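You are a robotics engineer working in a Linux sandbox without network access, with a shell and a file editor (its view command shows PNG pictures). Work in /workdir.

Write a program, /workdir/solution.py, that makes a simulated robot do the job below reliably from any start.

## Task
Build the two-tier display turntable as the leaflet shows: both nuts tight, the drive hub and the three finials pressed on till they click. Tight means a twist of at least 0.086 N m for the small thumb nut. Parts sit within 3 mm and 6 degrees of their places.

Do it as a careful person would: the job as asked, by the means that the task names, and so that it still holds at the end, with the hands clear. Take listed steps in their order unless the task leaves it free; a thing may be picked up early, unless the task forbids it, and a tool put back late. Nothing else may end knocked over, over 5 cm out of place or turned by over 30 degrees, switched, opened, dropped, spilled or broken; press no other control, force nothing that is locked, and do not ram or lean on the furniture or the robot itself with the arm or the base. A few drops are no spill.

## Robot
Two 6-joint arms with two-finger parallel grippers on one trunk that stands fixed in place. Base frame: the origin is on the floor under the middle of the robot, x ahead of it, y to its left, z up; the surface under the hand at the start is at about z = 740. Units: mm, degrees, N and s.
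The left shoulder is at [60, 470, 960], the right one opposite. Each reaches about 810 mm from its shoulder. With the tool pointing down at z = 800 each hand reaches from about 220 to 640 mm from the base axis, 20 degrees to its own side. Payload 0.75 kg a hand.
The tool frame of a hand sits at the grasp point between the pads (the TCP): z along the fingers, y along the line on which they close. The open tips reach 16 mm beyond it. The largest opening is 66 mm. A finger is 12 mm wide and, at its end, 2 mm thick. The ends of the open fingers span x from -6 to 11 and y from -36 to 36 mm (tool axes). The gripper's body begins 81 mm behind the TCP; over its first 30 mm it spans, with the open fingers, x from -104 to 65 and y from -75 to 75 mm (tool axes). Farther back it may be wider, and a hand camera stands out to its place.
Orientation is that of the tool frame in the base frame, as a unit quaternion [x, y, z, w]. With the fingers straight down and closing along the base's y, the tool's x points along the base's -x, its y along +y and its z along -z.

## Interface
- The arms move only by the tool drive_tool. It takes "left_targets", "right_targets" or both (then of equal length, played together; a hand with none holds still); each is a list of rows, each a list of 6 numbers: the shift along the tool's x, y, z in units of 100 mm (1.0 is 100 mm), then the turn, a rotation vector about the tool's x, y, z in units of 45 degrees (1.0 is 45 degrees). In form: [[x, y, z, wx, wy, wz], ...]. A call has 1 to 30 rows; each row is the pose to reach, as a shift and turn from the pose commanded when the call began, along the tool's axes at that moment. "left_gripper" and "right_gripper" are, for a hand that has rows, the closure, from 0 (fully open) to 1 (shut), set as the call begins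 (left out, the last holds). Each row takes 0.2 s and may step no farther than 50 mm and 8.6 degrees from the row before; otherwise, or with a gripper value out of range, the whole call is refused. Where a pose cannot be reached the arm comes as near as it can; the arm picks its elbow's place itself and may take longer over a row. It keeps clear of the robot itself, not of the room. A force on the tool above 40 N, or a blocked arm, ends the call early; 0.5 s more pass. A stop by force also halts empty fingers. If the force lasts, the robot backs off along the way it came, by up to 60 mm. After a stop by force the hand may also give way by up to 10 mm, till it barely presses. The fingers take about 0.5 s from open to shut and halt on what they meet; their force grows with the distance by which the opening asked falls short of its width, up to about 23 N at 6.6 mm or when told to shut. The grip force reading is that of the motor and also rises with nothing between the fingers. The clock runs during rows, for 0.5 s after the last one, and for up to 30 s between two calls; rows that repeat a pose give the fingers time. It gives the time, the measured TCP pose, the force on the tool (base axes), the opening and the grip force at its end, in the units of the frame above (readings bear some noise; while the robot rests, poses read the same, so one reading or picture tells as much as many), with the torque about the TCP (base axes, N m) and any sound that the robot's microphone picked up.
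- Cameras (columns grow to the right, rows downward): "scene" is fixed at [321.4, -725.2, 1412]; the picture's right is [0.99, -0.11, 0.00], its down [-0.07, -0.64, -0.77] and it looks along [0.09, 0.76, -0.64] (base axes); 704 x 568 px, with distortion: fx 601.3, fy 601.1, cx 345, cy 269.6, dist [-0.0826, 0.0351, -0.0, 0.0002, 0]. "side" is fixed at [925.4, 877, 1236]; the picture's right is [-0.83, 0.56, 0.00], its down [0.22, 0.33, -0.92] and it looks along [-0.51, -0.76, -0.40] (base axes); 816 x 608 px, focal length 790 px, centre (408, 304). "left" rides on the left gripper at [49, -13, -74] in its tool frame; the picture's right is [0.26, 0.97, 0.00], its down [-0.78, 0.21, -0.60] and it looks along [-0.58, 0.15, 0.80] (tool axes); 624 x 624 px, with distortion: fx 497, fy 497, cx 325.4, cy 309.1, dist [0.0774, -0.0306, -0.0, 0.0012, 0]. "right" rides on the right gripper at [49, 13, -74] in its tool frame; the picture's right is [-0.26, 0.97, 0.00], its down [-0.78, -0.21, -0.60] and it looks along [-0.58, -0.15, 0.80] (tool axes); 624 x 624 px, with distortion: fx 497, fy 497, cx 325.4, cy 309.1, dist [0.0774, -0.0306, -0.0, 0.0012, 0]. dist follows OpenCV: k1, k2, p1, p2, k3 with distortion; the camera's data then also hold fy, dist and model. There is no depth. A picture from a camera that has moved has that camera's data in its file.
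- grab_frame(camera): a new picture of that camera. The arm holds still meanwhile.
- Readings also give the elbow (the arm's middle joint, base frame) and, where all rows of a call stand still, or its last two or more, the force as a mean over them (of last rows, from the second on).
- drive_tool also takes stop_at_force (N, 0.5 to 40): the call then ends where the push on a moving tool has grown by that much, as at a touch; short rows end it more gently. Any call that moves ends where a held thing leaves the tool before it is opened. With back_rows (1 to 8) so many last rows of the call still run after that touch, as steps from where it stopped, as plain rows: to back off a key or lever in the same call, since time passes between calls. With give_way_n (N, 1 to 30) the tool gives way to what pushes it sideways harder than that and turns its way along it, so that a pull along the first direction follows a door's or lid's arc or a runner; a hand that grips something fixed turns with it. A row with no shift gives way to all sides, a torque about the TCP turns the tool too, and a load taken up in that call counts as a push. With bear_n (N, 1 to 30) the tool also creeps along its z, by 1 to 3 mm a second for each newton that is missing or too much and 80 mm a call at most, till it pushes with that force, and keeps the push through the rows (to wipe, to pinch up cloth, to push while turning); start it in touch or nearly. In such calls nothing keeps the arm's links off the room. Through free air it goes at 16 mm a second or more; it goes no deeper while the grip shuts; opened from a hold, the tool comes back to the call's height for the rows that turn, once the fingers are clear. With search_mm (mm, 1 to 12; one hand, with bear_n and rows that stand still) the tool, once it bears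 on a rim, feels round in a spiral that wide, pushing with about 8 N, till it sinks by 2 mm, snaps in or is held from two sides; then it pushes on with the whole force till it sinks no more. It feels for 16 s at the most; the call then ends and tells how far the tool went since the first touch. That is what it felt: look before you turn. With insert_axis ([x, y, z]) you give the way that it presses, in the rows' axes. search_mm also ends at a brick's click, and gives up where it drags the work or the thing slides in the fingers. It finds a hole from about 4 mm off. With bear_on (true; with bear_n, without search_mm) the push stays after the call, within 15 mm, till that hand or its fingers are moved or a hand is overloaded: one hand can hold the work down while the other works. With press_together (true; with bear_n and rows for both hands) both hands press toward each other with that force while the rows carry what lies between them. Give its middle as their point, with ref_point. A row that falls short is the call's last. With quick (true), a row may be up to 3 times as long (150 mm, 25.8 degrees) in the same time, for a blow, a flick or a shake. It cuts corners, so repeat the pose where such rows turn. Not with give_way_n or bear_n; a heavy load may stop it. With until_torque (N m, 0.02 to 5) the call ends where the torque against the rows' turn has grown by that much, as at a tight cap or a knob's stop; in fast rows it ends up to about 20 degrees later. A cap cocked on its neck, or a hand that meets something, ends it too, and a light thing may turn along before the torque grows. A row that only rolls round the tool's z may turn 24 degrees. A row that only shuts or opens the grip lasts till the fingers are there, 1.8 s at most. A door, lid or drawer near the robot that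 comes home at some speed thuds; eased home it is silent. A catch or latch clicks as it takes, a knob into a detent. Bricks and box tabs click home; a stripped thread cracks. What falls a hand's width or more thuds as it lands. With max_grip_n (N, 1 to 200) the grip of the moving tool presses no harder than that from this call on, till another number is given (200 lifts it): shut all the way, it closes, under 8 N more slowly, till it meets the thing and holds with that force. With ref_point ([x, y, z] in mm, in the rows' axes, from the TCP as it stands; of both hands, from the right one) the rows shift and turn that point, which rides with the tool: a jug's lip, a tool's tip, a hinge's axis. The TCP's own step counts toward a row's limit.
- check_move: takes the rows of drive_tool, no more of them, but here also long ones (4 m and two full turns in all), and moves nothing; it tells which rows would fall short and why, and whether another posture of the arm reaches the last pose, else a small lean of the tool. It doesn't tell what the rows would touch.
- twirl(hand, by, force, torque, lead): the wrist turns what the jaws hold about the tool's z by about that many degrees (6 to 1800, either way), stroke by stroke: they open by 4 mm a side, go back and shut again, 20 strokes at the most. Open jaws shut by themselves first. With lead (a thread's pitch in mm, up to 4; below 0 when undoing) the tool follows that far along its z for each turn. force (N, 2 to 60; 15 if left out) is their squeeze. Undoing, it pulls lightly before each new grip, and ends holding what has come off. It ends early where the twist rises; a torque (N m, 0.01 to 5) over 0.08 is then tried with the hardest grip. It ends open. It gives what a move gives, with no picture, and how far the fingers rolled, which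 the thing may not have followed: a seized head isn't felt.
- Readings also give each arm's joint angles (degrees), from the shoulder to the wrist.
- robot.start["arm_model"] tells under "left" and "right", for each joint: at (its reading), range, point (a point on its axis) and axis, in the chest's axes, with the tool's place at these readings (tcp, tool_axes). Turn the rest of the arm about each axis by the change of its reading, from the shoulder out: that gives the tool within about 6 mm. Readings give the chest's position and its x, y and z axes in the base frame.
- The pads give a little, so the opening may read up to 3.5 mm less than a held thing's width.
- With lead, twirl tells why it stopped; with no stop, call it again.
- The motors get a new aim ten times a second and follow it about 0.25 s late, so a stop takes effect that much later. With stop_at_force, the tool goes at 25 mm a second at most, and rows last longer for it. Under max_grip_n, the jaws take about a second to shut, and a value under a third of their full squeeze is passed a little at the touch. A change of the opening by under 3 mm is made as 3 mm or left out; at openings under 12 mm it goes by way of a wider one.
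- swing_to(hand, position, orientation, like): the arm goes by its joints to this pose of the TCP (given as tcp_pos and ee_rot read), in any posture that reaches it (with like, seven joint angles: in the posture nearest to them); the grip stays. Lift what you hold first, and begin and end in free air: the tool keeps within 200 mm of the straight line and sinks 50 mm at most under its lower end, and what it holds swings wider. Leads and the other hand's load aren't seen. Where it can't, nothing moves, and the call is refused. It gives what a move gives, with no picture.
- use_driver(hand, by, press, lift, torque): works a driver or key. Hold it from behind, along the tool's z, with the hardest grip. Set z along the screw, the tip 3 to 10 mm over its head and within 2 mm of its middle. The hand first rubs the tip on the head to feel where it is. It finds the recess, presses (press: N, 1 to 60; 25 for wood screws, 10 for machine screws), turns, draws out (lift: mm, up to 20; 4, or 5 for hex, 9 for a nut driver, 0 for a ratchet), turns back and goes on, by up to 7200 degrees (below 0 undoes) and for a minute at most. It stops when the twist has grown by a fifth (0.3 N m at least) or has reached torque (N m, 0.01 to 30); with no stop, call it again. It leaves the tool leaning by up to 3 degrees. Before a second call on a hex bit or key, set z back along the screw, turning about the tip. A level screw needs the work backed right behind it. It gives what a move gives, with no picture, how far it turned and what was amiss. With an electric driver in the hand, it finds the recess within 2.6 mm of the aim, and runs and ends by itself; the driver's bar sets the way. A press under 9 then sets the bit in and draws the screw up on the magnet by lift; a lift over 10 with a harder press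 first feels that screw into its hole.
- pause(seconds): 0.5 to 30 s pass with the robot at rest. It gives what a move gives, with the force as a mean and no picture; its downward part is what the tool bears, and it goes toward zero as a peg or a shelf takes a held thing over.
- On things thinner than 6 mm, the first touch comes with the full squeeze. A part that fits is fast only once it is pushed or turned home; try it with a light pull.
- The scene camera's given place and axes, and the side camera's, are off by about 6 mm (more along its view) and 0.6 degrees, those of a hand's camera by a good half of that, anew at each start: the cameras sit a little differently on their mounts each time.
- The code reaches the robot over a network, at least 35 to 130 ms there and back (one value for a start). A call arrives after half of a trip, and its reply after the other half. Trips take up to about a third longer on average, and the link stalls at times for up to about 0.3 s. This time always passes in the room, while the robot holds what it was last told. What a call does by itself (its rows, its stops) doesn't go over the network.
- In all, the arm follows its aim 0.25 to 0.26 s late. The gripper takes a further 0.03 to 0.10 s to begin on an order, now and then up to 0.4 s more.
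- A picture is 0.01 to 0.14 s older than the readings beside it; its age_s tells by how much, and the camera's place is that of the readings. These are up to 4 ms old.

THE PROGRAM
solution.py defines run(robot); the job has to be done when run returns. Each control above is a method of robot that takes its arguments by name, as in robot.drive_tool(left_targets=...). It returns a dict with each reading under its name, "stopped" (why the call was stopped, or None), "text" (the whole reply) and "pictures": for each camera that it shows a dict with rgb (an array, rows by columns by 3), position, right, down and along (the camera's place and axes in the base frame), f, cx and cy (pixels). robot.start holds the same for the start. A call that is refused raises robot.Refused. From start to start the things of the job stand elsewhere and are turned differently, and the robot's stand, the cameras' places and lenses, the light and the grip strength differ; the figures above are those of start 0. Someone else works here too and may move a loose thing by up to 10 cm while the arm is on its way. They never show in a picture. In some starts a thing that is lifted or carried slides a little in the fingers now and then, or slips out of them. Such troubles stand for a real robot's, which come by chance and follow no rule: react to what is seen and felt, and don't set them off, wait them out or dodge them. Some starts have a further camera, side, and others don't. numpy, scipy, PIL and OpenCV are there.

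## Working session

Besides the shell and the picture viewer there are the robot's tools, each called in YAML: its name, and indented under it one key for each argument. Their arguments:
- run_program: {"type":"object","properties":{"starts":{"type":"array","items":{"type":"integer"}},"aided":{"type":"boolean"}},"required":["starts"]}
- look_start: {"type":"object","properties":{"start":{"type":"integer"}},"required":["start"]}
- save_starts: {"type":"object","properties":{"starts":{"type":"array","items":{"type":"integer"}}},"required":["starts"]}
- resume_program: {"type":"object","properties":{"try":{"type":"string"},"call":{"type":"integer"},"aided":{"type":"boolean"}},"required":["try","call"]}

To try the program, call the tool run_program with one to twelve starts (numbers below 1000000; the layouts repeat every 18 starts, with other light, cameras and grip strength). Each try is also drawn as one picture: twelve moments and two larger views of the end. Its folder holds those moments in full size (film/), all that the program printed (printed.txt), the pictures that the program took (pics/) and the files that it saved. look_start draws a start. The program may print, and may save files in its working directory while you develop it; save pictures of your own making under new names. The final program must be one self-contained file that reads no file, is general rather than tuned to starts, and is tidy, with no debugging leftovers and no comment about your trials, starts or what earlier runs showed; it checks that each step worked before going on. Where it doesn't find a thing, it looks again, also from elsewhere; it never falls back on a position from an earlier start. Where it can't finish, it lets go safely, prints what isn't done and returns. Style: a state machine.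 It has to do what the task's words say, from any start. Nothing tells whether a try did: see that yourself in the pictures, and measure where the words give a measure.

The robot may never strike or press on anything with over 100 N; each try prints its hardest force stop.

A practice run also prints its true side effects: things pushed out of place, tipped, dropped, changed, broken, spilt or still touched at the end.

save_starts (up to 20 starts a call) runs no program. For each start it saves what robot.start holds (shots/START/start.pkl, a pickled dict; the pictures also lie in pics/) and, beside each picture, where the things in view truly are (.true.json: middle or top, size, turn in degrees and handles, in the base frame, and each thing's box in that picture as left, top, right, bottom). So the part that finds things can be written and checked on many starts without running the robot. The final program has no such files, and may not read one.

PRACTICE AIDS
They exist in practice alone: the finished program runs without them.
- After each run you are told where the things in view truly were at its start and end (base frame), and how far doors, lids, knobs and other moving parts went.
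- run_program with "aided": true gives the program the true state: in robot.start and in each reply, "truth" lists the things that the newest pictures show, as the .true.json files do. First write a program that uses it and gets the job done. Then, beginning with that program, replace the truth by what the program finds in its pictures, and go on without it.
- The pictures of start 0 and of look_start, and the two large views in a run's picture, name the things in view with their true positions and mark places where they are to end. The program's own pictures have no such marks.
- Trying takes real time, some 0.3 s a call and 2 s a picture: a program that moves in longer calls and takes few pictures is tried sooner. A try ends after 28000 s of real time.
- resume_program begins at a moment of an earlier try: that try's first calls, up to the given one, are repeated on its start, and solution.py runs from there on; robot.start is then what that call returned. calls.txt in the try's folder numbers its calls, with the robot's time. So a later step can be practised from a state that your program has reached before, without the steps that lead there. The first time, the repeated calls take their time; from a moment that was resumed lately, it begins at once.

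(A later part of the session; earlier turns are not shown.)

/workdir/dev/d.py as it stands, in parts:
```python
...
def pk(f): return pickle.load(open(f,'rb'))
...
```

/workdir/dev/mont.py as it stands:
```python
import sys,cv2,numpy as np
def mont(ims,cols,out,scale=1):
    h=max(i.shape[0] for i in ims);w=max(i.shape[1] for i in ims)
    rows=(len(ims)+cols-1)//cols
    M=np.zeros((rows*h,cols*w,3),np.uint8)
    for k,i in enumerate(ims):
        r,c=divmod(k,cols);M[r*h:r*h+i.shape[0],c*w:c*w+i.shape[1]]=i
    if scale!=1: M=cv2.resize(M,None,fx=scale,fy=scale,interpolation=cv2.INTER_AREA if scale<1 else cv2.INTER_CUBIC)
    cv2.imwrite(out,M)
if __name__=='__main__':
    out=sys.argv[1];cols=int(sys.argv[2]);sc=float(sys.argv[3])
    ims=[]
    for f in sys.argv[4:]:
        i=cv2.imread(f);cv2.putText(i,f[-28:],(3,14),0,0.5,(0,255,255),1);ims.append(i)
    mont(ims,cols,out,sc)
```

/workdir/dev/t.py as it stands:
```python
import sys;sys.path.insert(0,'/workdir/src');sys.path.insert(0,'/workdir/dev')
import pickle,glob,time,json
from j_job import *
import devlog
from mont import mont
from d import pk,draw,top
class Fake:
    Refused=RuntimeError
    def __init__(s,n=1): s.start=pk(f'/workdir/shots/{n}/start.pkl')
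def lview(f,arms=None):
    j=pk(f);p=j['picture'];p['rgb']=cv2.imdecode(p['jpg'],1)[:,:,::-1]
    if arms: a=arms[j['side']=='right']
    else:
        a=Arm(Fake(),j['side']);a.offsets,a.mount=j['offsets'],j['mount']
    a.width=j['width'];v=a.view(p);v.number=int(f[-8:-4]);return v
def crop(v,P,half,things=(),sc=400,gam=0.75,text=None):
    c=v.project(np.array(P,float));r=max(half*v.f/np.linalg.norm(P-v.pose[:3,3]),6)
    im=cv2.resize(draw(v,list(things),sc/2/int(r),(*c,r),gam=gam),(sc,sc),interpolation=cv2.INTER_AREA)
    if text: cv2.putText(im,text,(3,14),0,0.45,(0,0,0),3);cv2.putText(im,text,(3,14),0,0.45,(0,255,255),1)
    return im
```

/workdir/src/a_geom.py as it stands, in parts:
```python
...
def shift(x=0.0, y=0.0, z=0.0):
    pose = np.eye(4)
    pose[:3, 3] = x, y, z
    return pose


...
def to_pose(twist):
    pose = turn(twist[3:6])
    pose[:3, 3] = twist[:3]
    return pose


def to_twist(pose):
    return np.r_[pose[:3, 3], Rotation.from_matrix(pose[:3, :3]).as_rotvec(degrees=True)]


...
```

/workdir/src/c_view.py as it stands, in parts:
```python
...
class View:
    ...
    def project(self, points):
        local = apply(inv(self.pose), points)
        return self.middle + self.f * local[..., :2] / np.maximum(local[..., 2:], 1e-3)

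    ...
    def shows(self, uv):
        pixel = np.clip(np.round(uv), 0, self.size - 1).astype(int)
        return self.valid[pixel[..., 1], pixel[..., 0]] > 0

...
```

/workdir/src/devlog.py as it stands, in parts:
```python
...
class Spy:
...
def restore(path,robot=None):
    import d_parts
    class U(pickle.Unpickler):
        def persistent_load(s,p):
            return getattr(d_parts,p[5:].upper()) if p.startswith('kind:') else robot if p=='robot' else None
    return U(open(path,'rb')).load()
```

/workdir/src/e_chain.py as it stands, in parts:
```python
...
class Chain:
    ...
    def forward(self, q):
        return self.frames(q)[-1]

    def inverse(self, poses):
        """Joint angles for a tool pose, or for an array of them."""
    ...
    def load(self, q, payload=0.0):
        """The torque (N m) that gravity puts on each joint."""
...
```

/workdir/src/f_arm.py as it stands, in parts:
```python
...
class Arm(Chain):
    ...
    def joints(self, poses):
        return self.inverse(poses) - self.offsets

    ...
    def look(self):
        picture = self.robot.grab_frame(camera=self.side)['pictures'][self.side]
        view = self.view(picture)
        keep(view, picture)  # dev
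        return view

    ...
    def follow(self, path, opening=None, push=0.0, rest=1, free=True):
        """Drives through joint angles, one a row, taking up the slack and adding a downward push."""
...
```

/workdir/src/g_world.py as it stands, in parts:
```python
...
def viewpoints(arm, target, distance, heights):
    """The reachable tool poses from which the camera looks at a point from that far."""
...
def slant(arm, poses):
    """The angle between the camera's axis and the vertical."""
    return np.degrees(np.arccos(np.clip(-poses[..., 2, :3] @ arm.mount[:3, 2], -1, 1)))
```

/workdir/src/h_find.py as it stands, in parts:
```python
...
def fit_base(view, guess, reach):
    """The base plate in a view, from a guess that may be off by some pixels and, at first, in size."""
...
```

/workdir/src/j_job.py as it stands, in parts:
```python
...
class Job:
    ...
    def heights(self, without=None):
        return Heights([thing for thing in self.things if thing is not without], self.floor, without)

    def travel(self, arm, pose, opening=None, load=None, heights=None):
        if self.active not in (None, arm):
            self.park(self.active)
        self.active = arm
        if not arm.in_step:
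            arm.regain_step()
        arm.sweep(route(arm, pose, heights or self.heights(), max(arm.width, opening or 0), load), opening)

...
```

run_program:
  starts: [1,8,10]

```text
start 1: the program ran to its end; ended at 96 s after 58 calls; force stops 0; side effects: none; picture: runs/011_start1/film.png
truly, at the start (base frame, mm): green gear motor middle [310.0, 14.0, 767.0], turned 179.0 degrees; roller bracket middle [357.0, 77.0, 766.0], turned 162.0 degrees; orange roller middle [365.0, -65.0, 762.0], turned 6.0 degrees; roller bracket middle [295.0, 329.0, 766.0], turned -164.0 degrees; orange roller middle [365.0, -123.0, 762.0], turned 6.0 degrees; roller bracket middle [296.0, 425.0, 766.0], turned -82.0 degrees; orange roller middle [365.0, -181.0, 762.0], turned 6.0 degrees; roller bracket middle [344.0, 252.0, 766.0], turned -143.0 degrees; orange roller middle [365.0, -239.0, 762.0], turned 6.0 degrees; black platter middle [517.0, 432.0, 767.0], turned -13.0 degrees; pillar middle [505.0, -60.0, 788.0], turned -90.0 degrees; pillar middle [505.0, -110.0, 788.0], turned -90.0 degrees; pillar middle [505.0, -160.0, 788.0], turned -90.0 degrees; white upper tier middle [595.0, -220.0, 771.0], turned -90.0 degrees; small thumb nut middle [436.0, -326.0, 755.0], turned -45.0 degrees; small thumb nut middle [543.0, -317.0, 755.0], turned -23.0 degrees
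truly, at the end (base frame, mm): green gear motor middle [310.0, 14.0, 767.0], turned 179.0 degrees; roller bracket middle [357.0, 77.0, 766.0], turned 162.0 degrees; orange roller middle [365.0, -65.0, 762.0], turned 6.0 degrees; roller bracket middle [295.0, 329.0, 766.0], turned -164.0 degrees; orange roller middle [365.0, -123.0, 762.0], turned 6.0 degrees; roller bracket middle [296.0, 425.0, 766.0], turned -82.0 degrees; orange roller middle [365.0, -181.0, 762.0], turned 6.0 degrees; roller bracket middle [344.0, 252.0, 766.0], turned -143.0 degrees; orange roller middle [365.0, -239.0, 762.0], turned 6.0 degrees; black platter middle [517.0, 432.0, 767.0], turned -13.0 degrees; pillar middle [505.0, -60.0, 788.0], turned -90.0 degrees; pillar middle [505.0, -110.0, 788.0], turned -90.0 degrees; pillar middle [505.0, -160.0, 788.0], turned -90.0 degrees; white upper tier middle [595.0, -220.0, 771.0], turned -90.0 degrees; small thumb nut middle [436.0, -326.0, 755.0], turned -45.0 degrees; small thumb nut middle [543.0, -317.0, 755.0], turned -23.0 degrees

start 8: the program crashed; ended at 42 s after 29 calls; force stops 0; side effects: none; picture: runs/011_start8/film.png
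truly, at the start (base frame, mm): green gear motor middle [590.0, 114.0, 767.0], turned -90.0 degrees; roller bracket middle [619.0, 384.0, 766.0], turned 107.0 degrees; orange roller middle [365.0, 135.0, 762.0], turned -170.0 degrees; roller bracket middle [364.0, 335.0, 766.0], turned 81.0 degrees; orange roller middle [365.0, 77.0, 762.0], turned -170.0 degrees; roller bracket middle [372.0, 516.0, 766.0], turned -170.0 degrees; orange roller middle [365.0, 19.0, 762.0], turned -170.0 degrees; roller bracket middle [352.0, 573.0, 766.0], turned -54.0 degrees; orange roller middle [365.0, -39.0, 762.0], turned -170.0 degrees; black platter middle [499.0, 676.0, 765.0], turned 98.0 degrees; pillar middle [505.0, 140.0, 788.0], turned -90.0 degrees; pillar middle [505.0, 90.0, 788.0], turned -90.0 degrees; pillar middle [505.0, 40.0, 788.0], turned -90.0 degrees; white upper tier middle [595.0, -20.0, 771.0], turned -90.0 degrees; small thumb nut middle [297.0, 305.0, 755.0], turned -16.0 degrees; small thumb nut middle [366.0, 178.0, 755.0], turned -127.0 degrees
truly, at the end (base frame, mm): green gear motor middle [590.0, 114.0, 767.0], turned -90.0 degrees; roller bracket middle [619.0, 384.0, 766.0], turned 107.0 degrees; orange roller middle [365.0, 135.0, 762.0], turned -170.0 degrees; roller bracket middle [364.0, 335.0, 766.0], turned 81.0 degrees; orange roller middle [365.0, 77.0, 762.0], turned -170.0 degrees; roller bracket middle [372.0, 516.0, 766.0], turned -170.0 degrees; orange roller middle [365.0, 19.0, 762.0], turned -170.0 degrees; roller bracket middle [352.0, 573.0, 766.0], turned -54.0 degrees; orange roller middle [365.0, -39.0, 762.0], turned -170.0 degrees; black platter middle [499.0, 676.0, 765.0], turned 98.0 degrees; pillar middle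 [505.0, 140.0, 788.0], turned -90.0 degrees; pillar middle [505.0, 90.0, 788.0], turned -90.0 degrees; pillar middle [505.0, 40.0, 788.0], turned -90.0 degrees; white upper tier middle [595.0, -20.0, 771.0], turned -90.0 degrees; small thumb nut middle [297.0, 305.0, 755.0], turned -16.0 degrees; small thumb nut middle [366.0, 178.0, 755.0], turned -127.0 degrees
Traceback (most recent call last):
  File "solution.py", line 6, in run
    j_job.run(devlog.Spy(robot))
    ~~~~~~~~~^^^^^^^^^^^^^^^^^^^
  File "/workdir/src/j_job.py", line 94, in run
    state = state()
  File "/workdir/src/j_job.py", line 68, in calibrate
    joints, chosen = arm.joints(poses), [int(poses[:, 2, 3].argmin())]
                                             ~~~~~~~~~~~~~~~~~~~~~^^
ValueError: attempt to get argmin of an empty sequence

start 10: the program ran to its end; ended at 99 s after 58 calls; force stops 0; side effects: none; picture: runs/011_start10/film.png
truly, at the start (base frame, mm): green gear motor middle [618.0, -157.0, 767.0], turned -173.0 degrees; roller bracket middle [367.0, 336.0, 766.0], turned 125.0 degrees; orange roller middle [365.0, -165.0, 762.0], turned 173.0 degrees; roller bracket middle [479.0, 364.0, 766.0], turned 119.0 degrees; orange roller middle [365.0, -223.0, 762.0], turned 173.0 degrees; roller bracket middle [551.0, 118.0, 766.0], turned 107.0 degrees; orange roller middle [365.0, -281.0, 762.0], turned 173.0 degrees; roller bracket middle [410.0, 390.0, 766.0], turned -123.0 degrees; orange roller middle [365.0, -339.0, 762.0], turned 173.0 degrees; black platter middle [530.0, 235.0, 771.0], turned -90.0 degrees; pillar middle [505.0, -160.0, 788.0], turned -90.0 degrees; pillar middle [505.0, -210.0, 788.0], turned -90.0 degrees; pillar middle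 [505.0, -260.0, 788.0], turned -90.0 degrees; white upper tier middle [595.0, -320.0, 771.0], turned -90.0 degrees; small thumb nut middle [367.0, -12.0, 755.0], turned -119.0 degrees; small thumb nut middle [611.0, -59.0, 755.0], turned 69.0 degrees
truly, at the end (base frame, mm): green gear motor middle [618.0, -157.0, 767.0], turned -173.0 degrees; roller bracket middle [367.0, 336.0, 766.0], turned 125.0 degrees; orange roller middle [365.0, -165.0, 762.0], turned 173.0 degrees; roller bracket middle [479.0, 364.0, 766.0], turned 119.0 degrees; orange roller middle [365.0, -223.0, 762.0], turned 173.0 degrees; roller bracket middle [551.0, 118.0, 766.0], turned 107.0 degrees; orange roller middle [365.0, -281.0, 762.0], turned 173.0 degrees; roller bracket middle [410.0, 390.0, 766.0], turned -123.0 degrees; orange roller middle [365.0, -339.0, 762.0], turned 173.0 degrees; black platter middle [530.0, 235.0, 771.0], turned -90.0 degrees; pillar middle [505.0, -160.0, 788.0], turned -90.0 degrees; pillar middle [505.0, -210.0, 788.0], turned -90.0 degrees; pillar middle [505.0, -260.0, 788.0], turned -90.0 degrees; white upper tier middle [595.0, -320.0, 771.0], turned -90.0 degrees; small thumb nut middle [367.0, -12.0, 755.0], turned -119.0 degrees; small thumb nut middle [611.0, -59.0, 755.0], turned 69.0 degrees
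```

```bash
cd /workdir; ls -l --time-style=full-iso runs/011_start*/log.txt runs/011_start*/film.png; cat runs/011_start1/log.txt runs/011_start8/log.txt runs/011_start10/log.txt | cut -c1-220; tail -12 runs/011_start1/trace.txt; du -sh runs/011_start1; df -h /workdir | tail -1
```

```text
-rw-r--r-- 1 agent agent 1196277 1970-01-01 00:00:00.000000000 +0000 runs/011_start1/film.png
-rw-r--r-- 1 agent agent    2648 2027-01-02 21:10:10.295747926 +0000 runs/011_start1/log.txt
-rw-r--r-- 1 agent agent 1228706 1970-01-01 00:00:00.000000000 +0000 runs/011_start10/film.png
-rw-r--r-- 1 agent agent    2653 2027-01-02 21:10:17.595748234 +0000 runs/011_start10/log.txt
-rw-r--r-- 1 agent agent 1127152 1970-01-01 00:00:00.000000000 +0000 runs/011_start8/film.png
-rw-r--r-- 1 agent agent     665 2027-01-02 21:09:29.847746220 +0000 runs/011_start8/log.txt
[16 23s 21r] fingers [[ 1.38 -1.62 -2.31  0.06  0.07 -0.25  0.97]
 [ 1.37 -1.61 -2.35  0.08  0.08 -0.24  0.97]
 [ 1.37 -1.63 -2.29  0.07  0.04 -0.26  0.96]
 [ 1.38 -1.63 -2.35  0.07  0.08 -0.26  0.89]
 [ 1.38 -1.62 -2.32  0.09  0.08 -0.25  0.89]
 [ 1.39 -1.62 -2.4   0.1   0.07 -0.26  0.85]]
[29 43s 38r] fingers [[ 3.19 -1.08 -8.26  0.08 -0.26 -0.04  0.95]
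 [ 3.19 -1.07 -8.27  0.06 -0.26 -0.05  0.85]
 [ 3.17 -1.06 -8.24  0.08 -0.27 -0.02  0.81]
 [ 3.19 -1.07 -8.28  0.06 -0.22 -0.04  0.78]
 [ 3.17 -1.06 -8.22  0.05 -0.19 -0.03  0.74]
 [ 3.19 -1.07 -8.27  0.05 -0.24 -0.05  0.64]]
[29 43s 40r] base [496.11  81.07 756.16  -0.24   0.68  -1.78] 0.704979052504061
[31 48s 44r] base view right [ 49.82  49.47  36.2    0.04  94.24 -24.99] 0.74 1013 [490.45  86.15 758.02  -0.19   1.03  -1.44]
[33 50s 46r] base view right [ 42.69  41.76  55.26   5.61  77.83 -48.11] 0.72 1003 [490.85  88.51 759.16   0.13   1.3   -1.47]
[35 52s 48r] base view right [ 34.75  47.92  49.73  15.46  77.22 -72.99] 0.68 968 [490.51  91.14 761.32   0.31   1.48  -1.32]
[37 55s 51r] base view right [51.83 28.04 85.03  3.3  51.33 -9.77] 0.72 942 [492.91  85.01 756.58  -0.12   1.21  -1.73]
[39 58s 54r] base view right [58.13 38.05 62.04 -2.22 72.36 13.94] 0.74 972 [491.69  82.98 756.48  -0.38   0.95  -1.71]
[41 60s 56r] base view right [63.05 16.86 93.47 -5.95 54.66 20.86] 0.72 984 [493.43  80.45 754.72  -0.32   0.93  -1.88]
[43 63s 59r] base view right [ 68.85  49.97  45.22 -13.28  75.73  56.21] 0.73 961 [491.89  80.03 756.19  -0.46   0.74  -1.82]
[46 70s 65r] base view left [ 35.16   7.88 115.21   9.97  42.69 -31.54] 0.74 917 [491.45  92.04 761.83  -1.44   1.54   2.04]
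[48 74s 68r] base view left [ 55.4   50.94  46.06 -39.16  91.68 -77.49] 0.76 895 [485.2   91.44 756.93  -1.53   1.91   1.6 ]
[50 78s 71r] base view left [ 43.27  48.55  43.95 -11.52  97.43 -47.14] 0.74 989 [486.03  88.53 760.8   -1.47   1.64   1.3 ]
[52 82s 74r] base view left [  50.56   30.04   85.34  -43.41   46.3  -103.62] 0.76 943 [487.43  93.58 757.95  -1.35   1.97   2.19]
[54 86s 78r] base view left [  17.86   44.66   54.46   15.45   84.64 -104.3 ] 0.69 953 [490.28  84.49 770.59  -2.1    1.46   1.24]
[56 91s 82r] base view left [50.53 41.03 61.48  0.07 77.44 50.48] 0.77 966 [485.36  93.42 758.46  -0.8    1.71   1.53]
[58 95s 85r] base view left [ 30.44  33.04  79.01  39.94  44.49 112.18] 0.75 914 [486.81  87.71 764.21  -1.43   2.12   1.12]
[58 95s 86r] calibrated 15 rms 0.73 [491.92  90.91 760.36   0.     0.     0.02] [[ 0.55  0.12  0.04 -1.95 -0.82 -0.52]
 [ 0.14 -0.31 -0.58  0.12  0.44  0.  ]
 [ 0.3  -0.07  0.24 -0.69 -1.28 -1.24]
 [ 0.69  0.29 -1.32 -0.16  0.34 -0.01]]
[16 23s 20r] fingers [[ 3.45  1.15 -7.82 -0.3  -0.47 -0.06  0.97]
 [ 3.45  1.13 -7.81 -0.28 -0.48 -0.1   0.96]
 [ 3.45  1.14 -7.82 -0.25 -0.5  -0.04  0.94]
 [ 3.44  1.12 -7.85 -0.31 -0.44 -0.08  0.91]
 [ 3.44  1.12 -7.8  -0.26 -0.48 -0.09  0.9 ]
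 [ 3.46  1.16 -7.94 -0.3  -0.44 -0.05  0.75]]
[29 42s 39r] fingers [[ 2.73 -0.53 -4.74  0.11 -0.19  0.35  0.96]
 [ 2.72 -0.53 -4.72  0.11 -0.19  0.34  0.96]
 [ 2.72 -0.52 -4.72  0.11 -0.2   0.36  0.96]
 [ 2.73 -0.54 -4.73  0.1  -0.2   0.33  0.95]
 [ 2.72 -0.52 -4.71  0.1  -0.19  0.35  0.94]
 [ 2.73 -0.54 -4.77  0.09 -0.17  0.32  0.93]]
[29 42s 41r] base [498.34 300.91 763.92   1.19  -1.72   1.86] 0.8286406213281339
[16 24s 21r] fingers [[-2.42  1.29 -0.79  0.01 -0.41 -0.1   0.96]
 [-2.41  1.3  -0.8   0.01 -0.42 -0.1   0.91]
 [-2.4   1.29 -0.83  0.   -0.41 -0.1   0.89]
 [-2.42  1.28 -0.78 -0.01 -0.43 -0.12  0.89]
 [-2.41  1.3  -0.82  0.03 -0.41 -0.09  0.86]
 [-2.4   1.3  -0.85 -0.01 -0.39 -0.09  0.83]]
[29 43s 39r] fingers [[ 8.57 -1.96 -4.55 -0.49 -0.11  0.62  0.99]
 [ 8.56 -1.94 -4.55 -0.49 -0.12  0.64  0.97]
 [ 8.56 -1.94 -4.55 -0.48 -0.11  0.64  0.96]
 [ 8.55 -1.94 -4.52 -0.49 -0.12  0.63  0.95]
 [ 8.57 -1.96 -4.57 -0.49 -0.11  0.61  0.94]
 [ 8.56 -1.95 -4.53 -0.48 -0.1   0.62  0.94]]
[29 43s 41r] base [490.71  -6.89 763.34   0.97   0.08  -0.88] 0.7503139166957907
[31 48s 44r] base view right [ 42.96  45.57  53.08  -0.05  81.81 -46.79] 0.73 977 [489.49  -5.53 761.71   1.22   0.13  -0.8 ]
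[33 50s 47r] base view right [ 25.91  49.81  42.46  15.75  88.45 -94.43] 0.71 933 [490.11  -4.4  764.77   1.24   0.06  -0.83]
[35 54s 50r] base view right [  56.41   39.18   67.88  -39.58   55.15 -105.61] 0.77 949 [486.33  -6.72 758.98   1.26   0.89  -0.57]
[37 59s 54r] base view right [ 45.17  15.67 102.5    4.83  46.48 -17.84] 0.74 924 [491.93  -7.25 763.76   1.01   0.1   -1.11]
[39 62s 57r] base view right [60.34 21.72 93.04 -9.65 52.23 35.43] 0.76 945 [489.93  -8.73 761.21   0.87   0.22  -1.09]
[41 64s 59r] base view right [53.9  53.64 37.26 -0.41 88.62 39.4 ] 0.77 992 [489.18  -7.68 759.63   0.8    0.13  -0.7 ]
[43 69s 63r] base view right [ 35.24  48.58  50.37  37.01  61.33 112.18] 0.74 973 [488.53  -7.97 761.67   0.61   0.57  -0.66]
[46 76s 69r] base view left [ 45.9   15.46 102.93   5.05  46.34 -16.99] 0.76 984 [485.7  -29.29 785.18  -6.73   0.55   0.35]
[48 79s 72r] base view left [ 31.02  25.18  87.1   15.76  60.22 -66.1 ] 0.73 995 [493.14 -31.16 797.4   -7.99  -1.11   0.16]
[50 81s 74r] base view left [ 41.02  50.77  41.68   0.11  87.31 -63.81] 0.73 998 [474.02 -36.16 778.97  -8.2    1.94  -3.75]
[52 85s 77r] base view left [  56.65   42.6    59.78  -38.46   59.35 -108.45] 0.79 977 [466.91 -17.59 756.47  -3.38   4.88  -2.98]
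[54 92s 82r] base view left [55.32 54.42 35.17 -0.18 90.29 40.24] 0.77 886 [473.8  -44.05 759.59  -7.07   3.53  -4.24]
[56 94s 84r] base view left [ 67.22  30.53  78.29 -13.91  61.8   58.1 ] 0.78 989 [466.51 -32.08 750.03  -4.85   4.29  -1.74]
[58 98s 88r] base view left [ 37.03  52.07  41.95  34.3   64.24 117.29] 0.76 954 [497.29 -31.46 780.87  -7.62  -1.26  -0.71]
[58 98s 89r] calibrated 15 rms 3.13 [482.75  -5.47 759.96   0.     0.     0.43] [[ 1.67  0.89 -0.4  -7.03  3.46  5.58]
 [ 0.17 -0.19 -2.5   0.37  0.51 -0.02]
 [ 0.84 -0.05  0.29 -0.79  0.15 -0.31]
 [ 0.94  0.1  -0.9  -0.2   0.35 -0.  ]]
[36 55.3] r p[376.2 -53.7 887.9] q[51.77 27.75 85.31  3.39 51.32 -9.99] lag[-0.4   2.83 -0.57  0.52  0.69 -0.64] w65.9 F[10.1, 12.2, -1.0] T[-0.21, 0.26, 0.01]
[38 57.6] r p[358.1  -4.2 909.9] q[58.13 37.78 62.32 -2.19 72.31 13.82] lag[-0.23  0.46  0.52  0.21  0.16 -0.24] w65.9 F[-9.0, -15.5, -2.6] T[0.3, -0.12, 0.02]
[40 59.9] r p[291.1 -52.5 934.4] q[63.05 16.58 93.71 -5.91 54.61 20.7 ] lag[-0.07  2.51 -0.11  0.25  0.46 -0.21] w65.9 F[6.8, 13.2, 0.3] T[-0.29, 0.18, -0.03]
[42 62.6] r p[316.5  72.4 888.4] q[ 68.94  49.72  45.59 -13.29  75.61  56.22] lag[-0.07  1.16 -0.6   0.31  0.79 -0.41] w65.9 F[-7.6, -20.7, -2.2] T[0.32, -0.02, 0.07]
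[44 66.9] r p[ 348.4 -401.1  977.8] q[ 13.57  -9.72 116.84  -0.21  72.51  13.71] lag[ 0.23  1.66 -0.45 -0.15  0.44  0.03] w65.9 F[10.3, 3.5, 3.3] T[-0.16, 0.3, 0.02]
[45 70.1] l p[375.6 219.4 893.2] q[ 35.19   7.95 115.09   9.74  42.8  -31.36] lag[-0.12  0.22  0.09 -0.02  0.24 -0.05] w65.9 F[-1.0, 1.3, 4.1] T[0.2, 0.22, -0.04]
[47 74.4] l p[472.3  93.9 912.9] q[ 55.45  51.05  45.93 -39.28  91.87 -77.5 ] lag[-0.14  0.54  0.32  0.16  0.18  0.  ] w65.9 F[-10.5, 16.8, -2.2] T[-0.25, -0.03, -0.13]
[49 77.5] l p[473.2 135.5 907.9] q[ 43.28  48.67  43.71 -11.6   97.61 -47.17] lag[ 0.17  2.71  0.44  0.02 -0.2  -0.17] w65.9 F[17.7, -16.7, 0.7] T[0.18, 0.11, 0.01]
[51 81.8] l p[487.8 106.  907.3] q[  50.59   30.06   85.3   -43.5    46.4  -103.6 ] lag[-0.21  2.88 -0.36  0.28  0.47  0.09] w65.9 F[9.3, -10.3, -2.9] T[0.14, 0.11, 0.21]
[53 85.7] l p[555.7 254.5 891.5] q[  17.91   44.68   54.41   15.33   84.63 -104.28] lag[ 0.11  0.59  0.57 -0.33 -0.24 -0.29] w65.9 F[-14.6, 3.9, -1.7] T[0.04, -0.27, 0.02]
[55 90.8] l p[400.3  56.6 882.5] q[50.53 41.13 61.23  0.01 77.66 50.51] lag[-0.    3.   -0.07 -0.06  0.41  0.02] w65.9 F[9.6, -10.0, -3.2] T[0.02, 0.13, -0.04]
[57 95.4] l p[517.9  97.2 913.1] q[ 30.42  33.05  78.97  39.78  44.54 112.21] lag[ 0.11  2.76 -0.09 -0.5   0.51  0.  ] w65.9 F[9.4, -6.5, -2.6] T[0.1, 0.17, -0.19]
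22M	runs/011_start1
/dev/vda        252G  2.0G   80G   3% /
```

```bash
cd /workdir; export OMP_NUM_THREADS=1 OPENBLAS_NUM_THREADS=1; cat > dev/an8.py <<'E'
from t import *
def sight(run):
    job=devlog.restore(sorted(glob.glob(f'runs/{run}/ck/*.pkl'))[0]);out=[]
    for f in sorted(glob.glob(f'runs/{run}/views/*.pkl'))[:40]:
        v=lview(f,job.arms);c=v.project(job.base[:3,3])
        if not v.shows(c): continue
        F=fit_base(v,job.base,30)
        if F.score>0.5: out.append((v.arm.side,v.q,inv(F.pose)@v.pose,F.information,v.number))
    return job,out
if __name__=='__main__':
  for run in sys.argv[1:]:
    job,O=sight(run);pickle.dump(O,open(f'runs/{run}/sight.pkl','wb'))
    for arm in job.arms:
        o=[x for x in O if x[0]==arm.side]
        for flex in(0,1):
            def res(x):
                B=job.base@shift(*x[:3])@rz(x[3])
                return np.array([to_twist(inv(B)@arm.forward(q+x[4:10]+flex*x[16:22]*arm.load(q))@to_pose(x[10:16])@arm.finger_mount@inv(cam)) for _,q,cam,_,_ in o])
            s=least_squares(lambda x:np.r_[(res(x)*[3,3,3,15,15,15]).ravel(),x/np.r_[30,30,30,1,[8]*6,[1,1,1,.3,.3,.3],[5]*6]],np.zeros(22))
            print(run,arm.side,len(o),'flex',flex,'rms',res(s.x).std(0),'base',job.base[:3,3]+s.x[:3],s.x[3].round(2),'off',s.x[4:10],'mount',s.x[10:16],'flex',s.x[16:]*flex)
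        if res(s.x).std()>0.25: print(np.c_[res(s.x),[arm.load(x[1]) for x in o],[x[1] for x in o]])
E
python dev/an8.py 011_start10 011_start1
```

```text
011_start10 left 9 flex 0 rms [0.83 1.96 1.2  0.11 0.21 0.27] base [486.72   1.53 761.11] -0.08 off [ 0.99  0.49  0.11 -7.05  3.45  4.89] mount [ 0.1   0.66 -1.88  0.08  0.34 -0.01] flex [0. 0. 0. 0. 0. 0.]
011_start10 left 9 flex 1 rms [0.65 1.89 0.81 0.08 0.17 0.27] base [488.11  -0.2  755.16] -0.08 off [ 1.02  2.15 -2.5  -7.04  3.34  4.94] mount [-0.01  0.47  1.09  0.06  0.34 -0.01] flex [-0.   -0.13  0.58  0.81  0.09  0.  ]
[[   0.12    0.06   -0.13    0.1     0.07    0.29    0.      5.37    3.41    0.01   -0.1     0.     51.29    6.68  100.67   -1.13   81.03   -8.22]
 [   0.26    3.35    0.36   -0.14    0.46   -0.05    0.      8.49    3.59    0.04   -0.08    0.     33.7    39.36   48.03   -3.48   99.94  -26.79]
 [   0.36    0.43    0.53    0.09    0.03    0.3     0.      6.26    3.41   -0.04    0.17   -0.     45.9    15.46  102.93    5.05   46.34  -16.99]
 [  -0.38    1.95   -0.45   -0.11    0.07    0.21    0.      7.26    3.5    -0.14    0.08   -0.     31.02   25.18   87.1    15.76   60.22  -66.1 ]
 [   0.12   -1.29   -0.92   -0.06   -0.14   -0.33    0.      9.27    3.68   -0.      0.      0.     41.02   50.77   41.68    0.11   87.31  -63.81]
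 [  -0.57    0.18    0.5    -0.11    0.13    0.03    0.      8.94    3.83    0.35    0.14    0.     56.65   42.6    59.78  -38.46   59.35 -108.45]
 [   1.22   -3.85    0.1    -0.05   -0.07   -0.43    0.      9.45    3.68    0.      0.      0.     55.32   54.42   35.17   -0.18   90.29   40.24]
 [   0.15   -0.53    1.45   -0.1    -0.13    0.26    0.      7.82    3.6     0.13    0.1    -0.     67.22   30.53   78.29  -13.91   61.8    58.1 ]
 [  -1.28   -0.29   -1.44   -0.06    0.04   -0.27    0.      9.58    3.92   -0.34    0.2    -0.     37.03   52.07   41.95   34.3    64.24  117.29]]
011_start10 right 9 flex 0 rms [0.24 0.16 0.27 0.04 0.06 0.04] base [483.9   -7.64 761.23] 0.02 off [ 0.67 -0.2   0.39 -0.88  0.23 -0.44] mount [ 1.15 -0.09 -1.19 -0.17  0.29 -0.  ] flex [0. 0. 0. 0. 0. 0.]
011_start10 right 9 flex 1 rms [0.21 0.14 0.23 0.04 0.06 0.04] base [483.96  -7.53 761.06] 0.02 off [ 0.68  0.06 -0.56 -0.89  0.2  -0.43] mount [ 1.29 -0.05 -1.29 -0.17  0.29 -0.  ] flex [-0.   -0.03  0.25 -0.11  0.    0.  ]
011_start1 left 9 flex 0 rms [0.46 0.26 0.4  0.06 0.06 0.03] base [493.4   93.41 761.18] -0.03 off [ 0.34 -0.03  0.17 -2.09 -0.8  -0.73] mount [ 0.26 -0.05 -0.43  0.09  0.36  0.  ] flex [0. 0. 0. 0. 0. 0.]
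011_start1 left 9 flex 1 rms [0.39 0.27 0.36 0.06 0.04 0.04] base [493.58  93.15 761.61] -0.03 off [ 0.35  0.15  0.45 -2.1  -0.76 -0.71] mount [ 0.3  -0.01 -1.08  0.08  0.31  0.  ] flex [-0.   -0.01 -0.11 -0.24 -0.48  0.  ]
011_start1 right 9 flex 0 rms [0.22 0.19 0.13 0.05 0.07 0.02] base [491.83  90.57 761.67] -0.0 off [ 0.3  -0.13  0.14 -0.7  -1.12 -1.24] mount [ 0.89  0.35 -1.58 -0.15  0.33 -0.  ] flex [0. 0. 0. 0. 0. 0.]
011_start1 right 9 flex 1 rms [0.19 0.14 0.14 0.05 0.06 0.02] base [492.4   91.32 759.13] -0.0 off [ 0.31  0.36  0.22 -0.71 -1.21 -1.22] mount [ 0.64  0.25 -0.94 -0.14  0.25 -0.  ] flex [-0.   -0.02 -0.06  0.45  0.03  0.  ]
```

```bash
cd /workdir; export OMP_NUM_THREADS=1 OPENBLAS_NUM_THREADS=1; cat > dev/an9.py <<'E'
from t import *
def fwd(arm,q,E):
    P=[to_pose(e) for e in E]
    return shift(*arm.shoulder)@P[0]@rz(arm.sign*q[0])@P[1]@ry(q[1]+UPPER_ARM_KINK)@shift(z=UPPER_ARM)@P[2]@ry(q[2]-UPPER_ARM_KINK-90)@shift(FOREARM)@P[3]@rx(arm.sign*q[3])@P[4]@ry(q[4])@P[5]@rx(arm.sign*q[5])@FLANGE
run=sys.argv[1];job=devlog.restore(sorted(glob.glob(f'runs/{run}/ck/*.pkl'))[0]);O=pk(f'runs/{run}/sight.pkl')
arm=job.arms[int(sys.argv[2])];o=[x for x in O if x[0]==arm.side]
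def solve(extra):
    def res(x):
        E=np.zeros(48)
        for k,e in enumerate(extra): E[e]=x[16+k]
        B=job.base@shift(*x[:3])@rz(x[3])
        return np.array([to_twist(inv(B)@fwd(arm,q+x[4:10]+E[36:42]*(q-q0)/100+E[42:48]*arm.load(q),E[:36].reshape(6,6))@to_pose(x[10:16])@arm.finger_mount@inv(cam)) for _,q,cam,_,_ in o])
    s=least_squares(lambda x:np.r_[(res(x)*[3,3,3,15,15,15]).ravel(),x/np.r_[30,30,30,1,[8]*6,[1,1,1,.3,.3,.3],[10]*len(extra)]],np.zeros(16+len(extra)))
    return s.cost,s.x,res(s.x)
q0=np.mean([x[1] for x in o],0);ex=[];print(solve([])[0])
for it in range(3):
    r=sorted((solve(ex+[e])[0],e) for e in range(48) if e not in ex);print([(round(c,1),divmod(e,6)) for c,e in r[:5]]);ex.append(r[0][1]);c,x,R=solve(ex);print(R.std(0),job.base[:3,3]+x[:3],x[3:])
E
python dev/an9.py 011_start10 0;python dev/an9.py 011_start1 0
```

```text
382.6243368049938
[(np.float64(293.5), (2, 2)), (np.float64(317.3), (3, 4)), (np.float64(318.1), (3, 2)), (np.float64(326.9), (2, 3)), (np.float64(332.2), (4, 2))]
[1.   1.64 0.62 0.1  0.2  0.26] [483.89   4.2  755.73] [-0.07  1.02  0.74  0.15 -7.08  3.14  4.97  0.9   0.41 -2.76  0.1   0.34 -0.01 -5.81]
[(np.float64(230.7), (2, 3)), (np.float64(250.2), (2, 5)), (np.float64(250.9), (0, 3)), (np.float64(253.3), (3, 1)), (np.float64(253.3), (2, 1))]
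[0.9  1.46 0.56 0.11 0.2  0.18] [482.29   3.16 755.85] [-0.05  1.32  0.73  0.13 -7.28  3.19  5.09  1.06  0.41 -2.88  0.05  0.35 -0.01 -6.04 -0.36]
[(np.float64(170.3), (0, 3)), (np.float64(194.5), (7, 3)), (np.float64(195.5), (6, 3)), (np.float64(196.3), (3, 5)), (np.float64(200.8), (4, 2))]
[0.76 1.31 0.41 0.12 0.13 0.2 ] [479.38  -0.07 754.29] [-0.15  1.77  0.2   0.08 -6.98  3.26  5.33  0.57  0.14 -1.24  0.19  0.29 -0.01 -5.84 -0.41  0.76]
31.08776201900741
[(np.float64(12.0), (0, 4)), (np.float64(15.3), (0, 3)), (np.float64(22.5), (1, 3)), (np.float64(23.0), (4, 1)), (np.float64(23.0), (5, 1))]
[0.25 0.12 0.27 0.05 0.04 0.02] [491.78  91.05 761.26] [-0.15  0.63  0.35  0.07 -1.93 -0.81 -0.59  0.49 -0.09 -0.75  0.16  0.33  0.   -0.39]
[(np.float64(9.8), (4, 2)), (np.float64(9.9), (3, 4)), (np.float64(9.9), (3, 2)), (np.float64(10.1), (0, 3)), (np.float64(10.4), (2, 5))]
[0.16 0.14 0.24 0.05 0.04 0.02] [491.9   91.34 761.67] [-0.12  0.6   0.28  0.15 -1.93 -0.81 -0.59  0.48 -0.07 -0.28  0.16  0.33  0.   -0.38  0.71]
[(np.float64(8.5), (0, 3)), (np.float64(8.6), (2, 5)), (np.float64(9.2), (2, 2)), (np.float64(9.3), (5, 2)), (np.float64(9.4), (5, 1))]
[0.14 0.14 0.22 0.04 0.04 0.02] [492.45  92.04 761.51] [-0.01  0.52  0.11  0.15 -1.91 -0.79 -0.57  0.43 -0.08 -0.15  0.17  0.32  0.   -0.29  0.61  0.13]
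```

```bash
cd /workdir; export OMP_NUM_THREADS=1 OPENBLAS_NUM_THREADS=1; python - <<'E'
import sys;sys.path.insert(0,'dev')
from t import *
run='011_start10';job=devlog.restore(sorted(glob.glob(f'runs/{run}/ck/*.pkl'))[0]);O=pk(f'runs/{run}/sight.pkl')
for B in (shift(483.9,-7.64,761.2),shift(490,-9,761)):
  for side,q,cam,info,n in O:
    arm=job.arms[side=='right'];T=B@cam@inv(to_pose([.7,0,-1,0,.33,0])@arm.finger_mount)
    print(side,n,q,arm.inverse(T)-q,np.sqrt(np.diag(np.linalg.inv(info))))
E
head -30 runs/011_start10/trace.txt | cut -c1-150 | grep ' l '; tail -7 runs/011_start10/trace.txt | cut -c1-150; python -c "
import pickle,glob
for n in (0,1,10,8):
    s=pickle.load(open(f'shots/{n}/start.pkl','rb'));print(n,s['chest position'],s['chest axes'],s['arm_model']['left']['point'][:2],s['arm_model']['left']['axis'][:2])"
```

```text
left 14 [ 51.29   6.68 100.67  -1.13  81.03  -8.22] [ 1.65  1.67 -1.51 -6.97  3.99  4.84] [0.4  0.42 0.52 0.17 0.16 0.13]
left 16 [ 33.7   39.36  48.03  -3.48  99.94 -26.79] [ 2.39  1.73 -2.4  -7.18  4.55  5.82] [0.3  0.59 1.1  0.24 0.42 0.13]
right 27 [ 51.72   6.77 100.19  -1.36  81.19  -8.04] [ 0.85 -0.17  0.34 -0.61  0.23  0.13] [0.48 0.45 0.6  0.17 0.17 0.13]
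right 29 [ 33.58  39.34  48.61  -3.4   98.86 -26.94] [ 0.79 -0.83  1.31 -0.81 -0.07  0.25] [0.16 0.35 0.56 0.18 0.3  0.12]
right 31 [ 42.96  45.57  53.08  -0.05  81.81 -46.79] [ 0.66 -0.3   0.5  -0.75  0.31 -0.02] [0.07 0.12 0.19 0.11 0.13 0.07]
right 33 [ 25.91  49.81  42.46  15.75  88.45 -94.43] [ 0.61 -0.3   0.56 -0.82  0.3  -0.12] [0.16 0.37 0.33 0.12 0.15 0.12]
right 35 [  56.41   39.18   67.88  -39.58   55.15 -105.61] [ 0.81  0.09 -0.2  -0.96  1.02 -0.14] [0.07 0.08 0.19 0.17 0.16 0.06]
right 37 [ 45.17  15.67 102.5    4.83  46.48 -17.84] [ 0.77 -0.25  0.56 -0.79  0.02  0.04] [0.25 0.31 0.34 0.14 0.13 0.09]
right 39 [60.34 21.72 93.04 -9.65 52.23 35.43] [ 0.8  -0.15  0.39 -0.87  0.14  0.05] [0.38 0.16 0.32 0.14 0.12 0.12]
right 41 [53.9  53.64 37.26 -0.41 88.62 39.4 ] [ 0.72 -0.45  0.8  -0.78 -0.04  0.03] [0.13 0.07 0.18 0.14 0.11 0.08]
right 43 [ 35.24  48.58  50.37  37.01  61.33 112.18] [ 0.77 -0.65  1.08 -1.08 -0.45  0.03] [0.08 0.08 0.18 0.16 0.17 0.06]
left 46 [ 45.9   15.46 102.93   5.05  46.34 -16.99] [ 1.77  1.64 -1.7  -6.96  4.16  4.95] [0.24 0.3  0.31 0.12 0.13 0.1 ]
left 48 [ 31.02  25.18  87.1   15.76  60.22 -66.1 ] [ 2.23  1.69 -2.28 -7.41  4.62  5.86] [0.1  0.35 0.28 0.11 0.13 0.11]
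left 50 [ 41.02  50.77  41.68   0.11  87.31 -63.81] [ 1.74  1.94 -3.17 -6.93  5.43  5.41] [0.08 0.16 0.24 0.12 0.13 0.08]
left 52 [  56.65   42.6    59.78  -38.46   59.35 -108.45] [ 1.75  2.07 -2.9  -6.45  4.78  4.  ] [0.08 0.08 0.19 0.18 0.17 0.06]
left 54 [55.32 54.42 35.17 -0.18 90.29 40.24] [ 1.54  1.2  -1.66 -6.94  4.47  5.4 ] [0.15 0.08 0.23 0.13 0.13 0.08]
left 56 [ 67.22  30.53  78.29 -13.91  61.8   58.1 ] [ 1.42  1.57 -1.86 -6.61  4.29  4.24] [0.37 0.1  0.29 0.13 0.11 0.11]
left 58 [ 37.03  52.07  41.95  34.3   64.24 117.29] [ 1.88  1.59 -2.56 -7.94  4.44  6.51] [0.07 0.07 0.16 0.13 0.15 0.05]
left 14 [ 51.29   6.68 100.67  -1.13  81.03  -8.22] [ 1.07  2.53 -2.66 -7.09  4.18  4.24] [0.4  0.42 0.52 0.17 0.16 0.13]
left 16 [ 33.7   39.36  48.03  -3.48  99.94 -26.79] [ 2.13  3.72 -5.98 -7.31  6.07  5.25] [0.3  0.59 1.1  0.24 0.42 0.13]
right 27 [ 51.72   6.77 100.19  -1.36  81.19  -8.04] [-0.    0.32 -0.27 -0.74  0.33 -0.69] [0.48 0.45 0.6  0.17 0.17 0.13]
right 29 [ 33.58  39.34  48.61  -3.4   98.86 -26.94] [ 0.31  0.49 -1.   -0.88  0.89 -0.31] [0.16 0.35 0.56 0.18 0.3  0.12]
right 31 [ 42.96  45.57  53.08  -0.05  81.81 -46.79] [ 0.13  0.69 -1.3  -0.75  1.12 -0.57] [0.07 0.12 0.19 0.11 0.13 0.07]
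right 33 [ 25.91  49.81  42.46  15.75  88.45 -94.43] [ 0.21  1.52 -2.87 -0.83  1.95 -0.09] [0.16 0.37 0.33 0.12 0.15 0.12]
right 35 [  56.41   39.18   67.88  -39.58   55.15 -105.61] [ 0.17  0.58 -1.05 -0.67  0.9  -0.98] [0.07 0.08 0.19 0.17 0.16 0.06]
right 37 [ 45.17  15.67 102.5    4.83  46.48 -17.84] [ 0.02  0.31 -0.26 -0.55  0.32 -0.85] [0.25 0.31 0.34 0.14 0.13 0.09]
right 39 [60.34 21.72 93.04 -9.65 52.23 35.43] [ 0.02  0.17 -0.09 -0.64  0.16 -0.86] [0.38 0.16 0.32 0.14 0.12 0.12]
right 41 [53.9  53.64 37.26 -0.41 88.62 39.4 ] [ 0.15  0.61 -1.19 -0.77  0.89 -0.56] [0.13 0.07 0.18 0.14 0.11 0.08]
right 43 [ 35.24  48.58  50.37  37.01  61.33 112.18] [ 0.3   0.58 -1.21 -1.28  0.68  0.3 ] [0.08 0.08 0.18 0.16 0.17 0.06]
left 46 [ 45.9   15.46 102.93   5.05  46.34 -16.99] [ 1.28  2.51 -3.   -6.82  4.59  4.36] [0.24 0.3  0.31 0.12 0.13 0.1 ]
left 48 [ 31.02  25.18  87.1   15.76  60.22 -66.1 ] [ 1.96  2.78 -4.06 -7.44  5.35  5.7 ] [0.1  0.35 0.28 0.11 0.13 0.11]
left 50 [ 41.02  50.77  41.68   0.11  87.31 -63.81] [ 1.43  4.35 -7.77 -6.97  7.57  4.83] [0.08 0.16 0.24 0.12 0.13 0.08]
left 52 [  56.65   42.6    59.78  -38.46   59.35 -108.45] [ 1.28  3.23 -5.02 -6.06  5.14  2.89] [0.08 0.08 0.19 0.18 0.17 0.06]
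left 54 [55.32 54.42 35.17 -0.18 90.29 40.24] [ 1.11  3.68 -6.44 -7.    6.71  4.68] [0.15 0.08 0.23 0.13 0.13 0.08]
left 56 [ 67.22  30.53  78.29 -13.91  61.8   58.1 ] [ 0.82  2.28 -3.05 -6.49  4.55  3.48] [0.37 0.1  0.29 0.13 0.11 0.11]
left 58 [ 37.03  52.07  41.95  34.3   64.24 117.29] [ 1.6   4.01 -7.19 -8.22  6.55  7.29] [0.07 0.07 0.16 0.13 0.15 0.05]
[2 4.7] l p[350.4 399.4 981.6] q[ 13.55  -9.52 115.87   0.17  73.23  13.43] lag[ 0.13  1.36 -0.06  0.17  0.3   0.03] w66.0 F[10.1, -3.4, 2.4] T[0.02, 
[5 9.9] l p[294.1 493.4 967.5] q[ -8.27 -15.41 124.87   3.08  78.02  20.79] lag[ 0.13  1.16 -0.21 -0.06 -0.06 -0.42] w66.0 F[8.7, 0.3, 0.8] T[0.09, -0
[7 12.4] l p[467.2 549.9 963.4] q[-10.29  18.24  84.33  -1.7   85.73  -9.8 ] lag[ 0.22  0.54  0.44 -0.08 -0.14  0.29] w66.0 F[-11.8, -3.6, -4.6] T[-0.
[9 15.3] l p[495.7 383.8 982.8] q[ 14.63  27.53  66.94  -7.76  99.36 -30.59] lag[-0.01  0.29  0.81  0.29 -0.1   0.5 ] w66.0 F[-14.1, 4.0, -4.2] T[-0.1
[11 18.1] l p[286.3 334.  982. ] q[ 28.38  -5.78 113.26   3.48  87.61  12.42] lag[-0.17  1.73 -0.25 -0.16  0.06 -0.36] w66.0 F[9.5, -3.6, 1.3] T[0.18,
[13 21.0] l p[283.2 197.6 964.3] q[ 51.29   6.74 100.52  -1.11  81.13  -8.28] lag[-0.31  0.44  0.69  0.17  0.06  0.08] w66.0 F[-6.6, 8.3, -1.2] T[0.19
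[15 23.7] l p[491.4 196.  969.9] q[ 33.76  39.43  47.9   -3.48 100.04 -26.8 ] lag[0.1  0.55 0.62 0.28 0.18 0.  ] w66.0 F[-16.6, 11.1, -4.6] T[-0.17, -
[17 27.1] l p[349.7 399.1 979.4] q[ 13.77  -9.45 116.24  -0.02  72.89  13.93] lag[ 0.3   1.37  0.22  0.02  0.12 -0.06] w66.0 F[9.8, -3.5, 2.5] T[0.09,
[45 76.2] l p[367.3 134.6 898.4] q[ 45.88  15.5  102.86   5.12  46.43 -17.08] lag[-0.09  0.37  0.71 -0.17  0.26  0.44] w66.0 F[-7.8, 8.1, 0.3] T[0.14,
[47 78.9] l p[454.1 178.  900.6] q[ 31.03  25.19  87.01  15.73  60.31 -66.09] lag[ 0.12  0.45  0.57 -0.23  0.09  0.22] w66.0 F[-12.5, 5.5, -1.4] T[-0.
[49 81.2] l p[490.4  94.8 891.1] q[ 41.04  50.82  41.51   0.09  87.45 -63.9 ] lag[-0.16  0.49  0.62  0.11  0.04 -0.09] w66.0 F[-17.1, 15.2, -2.3] T[-0
[51 85.2] l p[484.6  18.4 922.7] q[  56.69   42.56   59.85  -38.49   59.36 -108.4 ] lag[-0.04  2.96 -0.23  0.25  0.47  0.42] w66.0 F[10.8, -17.6, -1.0
[53 91.5] l p[390.5  -6.1 888.2] q[55.3  54.49 35.03 -0.21 90.33 40.14] lag[ 0.11  0.61  0.66 -0.21 -0.22 -0.29] w66.0 F[4.6, -6.5, 3.8] T[0.19, 0.09,
[55 93.7] l p[301.6   4.6 899.4] q[ 67.19  30.58  78.12 -13.88  61.92  57.93] lag[-0.15  2.44  0.25  0.42 -0.1  -0.18] w66.0 F[7.8, -14.4, 0.0] T[0.21
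[57 98.5] l p[517.1  -1.3 921.8] q[ 36.98  52.03  42.02  34.37  64.25 117.12] lag[ 0.21  0.79  0.36 -0.46  0.06 -0.29] w66.0 F[-18.7, 13.4, -1.1] T[0.
[45 76.2] l p[367.3 134.6 898.4] q[ 45.88  15.5  102.86   5.12  46.43 -17.08] lag[-0.09  0.37  0.71 -0.17  0.26  0.44] w66.0 F[-7.8, 8.1, 0.3] T[0.14,
[47 78.9] l p[454.1 178.  900.6] q[ 31.03  25.19  87.01  15.73  60.31 -66.09] lag[ 0.12  0.45  0.57 -0.23  0.09  0.22] w66.0 F[-12.5, 5.5, -1.4] T[-0.
[49 81.2] l p[490.4  94.8 891.1] q[ 41.04  50.82  41.51   0.09  87.45 -63.9 ] lag[-0.16  0.49  0.62  0.11  0.04 -0.09] w66.0 F[-17.1, 15.2, -2.3] T[-0
[51 85.2] l p[484.6  18.4 922.7] q[  56.69   42.56   59.85  -38.49   59.36 -108.4 ] lag[-0.04  2.96 -0.23  0.25  0.47  0.42] w66.0 F[10.8, -17.6, -1.0
[53 91.5] l p[390.5  -6.1 888.2] q[55.3  54.49 35.03 -0.21 90.33 40.14] lag[ 0.11  0.61  0.66 -0.21 -0.22 -0.29] w66.0 F[4.6, -6.5, 3.8] T[0.19, 0.09,
[55 93.7] l p[301.6   4.6 899.4] q[ 67.19  30.58  78.12 -13.88  61.92  57.93] lag[-0.15  2.44  0.25  0.42 -0.1  -0.18] w66.0 F[7.8, -14.4, 0.0] T[0.21
[57 98.5] l p[517.1  -1.3 921.8] q[ 36.98  52.03  42.02  34.37  64.25 117.12] lag[ 0.21  0.79  0.36 -0.46  0.06 -0.29] w66.0 F[-18.7, 13.4, -1.1] T[0.
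0 [-0.2, -0.2, 960.1] [[1.0, 0.0004, 0.0], [-0.0004, 1.0, 0.0], [0.0, 0.0, 1.0]] [[60.0, 470.0, -48.1], [60.0, 470.0, 0.0]] [[0.0, 0.0, -1.0], [0.87, 0.4931, 0.0]]
1 [0.1, -0.0, 959.8] [[1.0, 0.0, 0.0], [0.0, 1.0, 0.0], [0.0, 0.0, 1.0]] [[60.0, 470.0, -48.0], [60.0, 470.0, 0.0]] [[0.0, 0.0, -1.0], [0.7882, 0.6155, 0.0]]
10 [-0.2, -0.0, 959.9] [[1.0, 0.0, 0.0], [0.0, 1.0, 0.0], [0.0, 0.0, 1.0]] [[60.0, 470.0, -48.0], [60.0, 470.0, 0.0]] [[0.0, 0.0, -1.0], [0.8849, 0.4658, 0.0]]
8 [-0.1, -0.0, 959.9] [[1.0, 0.0, 0.0], [0.0, 1.0, 0.0], [0.0, 0.0, 1.0]] [[60.0, 470.0, -48.0], [60.0, 470.0, 0.0]] [[0.0, 0.0, -1.0], [0.3774, 0.9261, 0.0]]
```

```bash
cd /workdir; cat > dev/head.py <<'E'
import os,sys
os.environ['OMP_NUM_THREADS']=os.environ['OPENBLAS_NUM_THREADS']='1'
sys.path.insert(0,'/workdir/src')
import devlog,j_job
from j_job import *
def resume(robot,run,n):
    spy=devlog.Spy(robot,n);job=devlog.restore(f'/workdir/runs/{run}/ck/{n:04d}.pkl',spy);return job
E
cp dev/head.py solution.py; cat >> solution.py <<'E'
def run(robot):
    job=resume(robot,'011_start10',58);arm=job.arms[0];H=job.heights();rng=np.random.default_rng(0)
    poses=np.concatenate([viewpoints(arm, job.base[:3, 3], far, H) for far in (190, 250, 320)])
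    poses=poses[slant(arm,poses)<58];J=arm.joints(poses)
    for i in range(24):
        ok=np.flatnonzero(np.abs(J-arm.q).max(1)<90);k=rng.choice(ok)
        job.travel(arm,poses[k],66,heights=H);arm.look()
    q0=np.array([46,36,68,0,72,-20.])
    job.travel(arm,arm.forward(q0+arm.offsets),66);arm.look()
    for j in range(6):
        for d in (1.5,0,-1.5,0):
            q=q0.copy();q[j]+=d;arm.follow([q],rest=2);arm.look()
E
```

```text
(no output)
```

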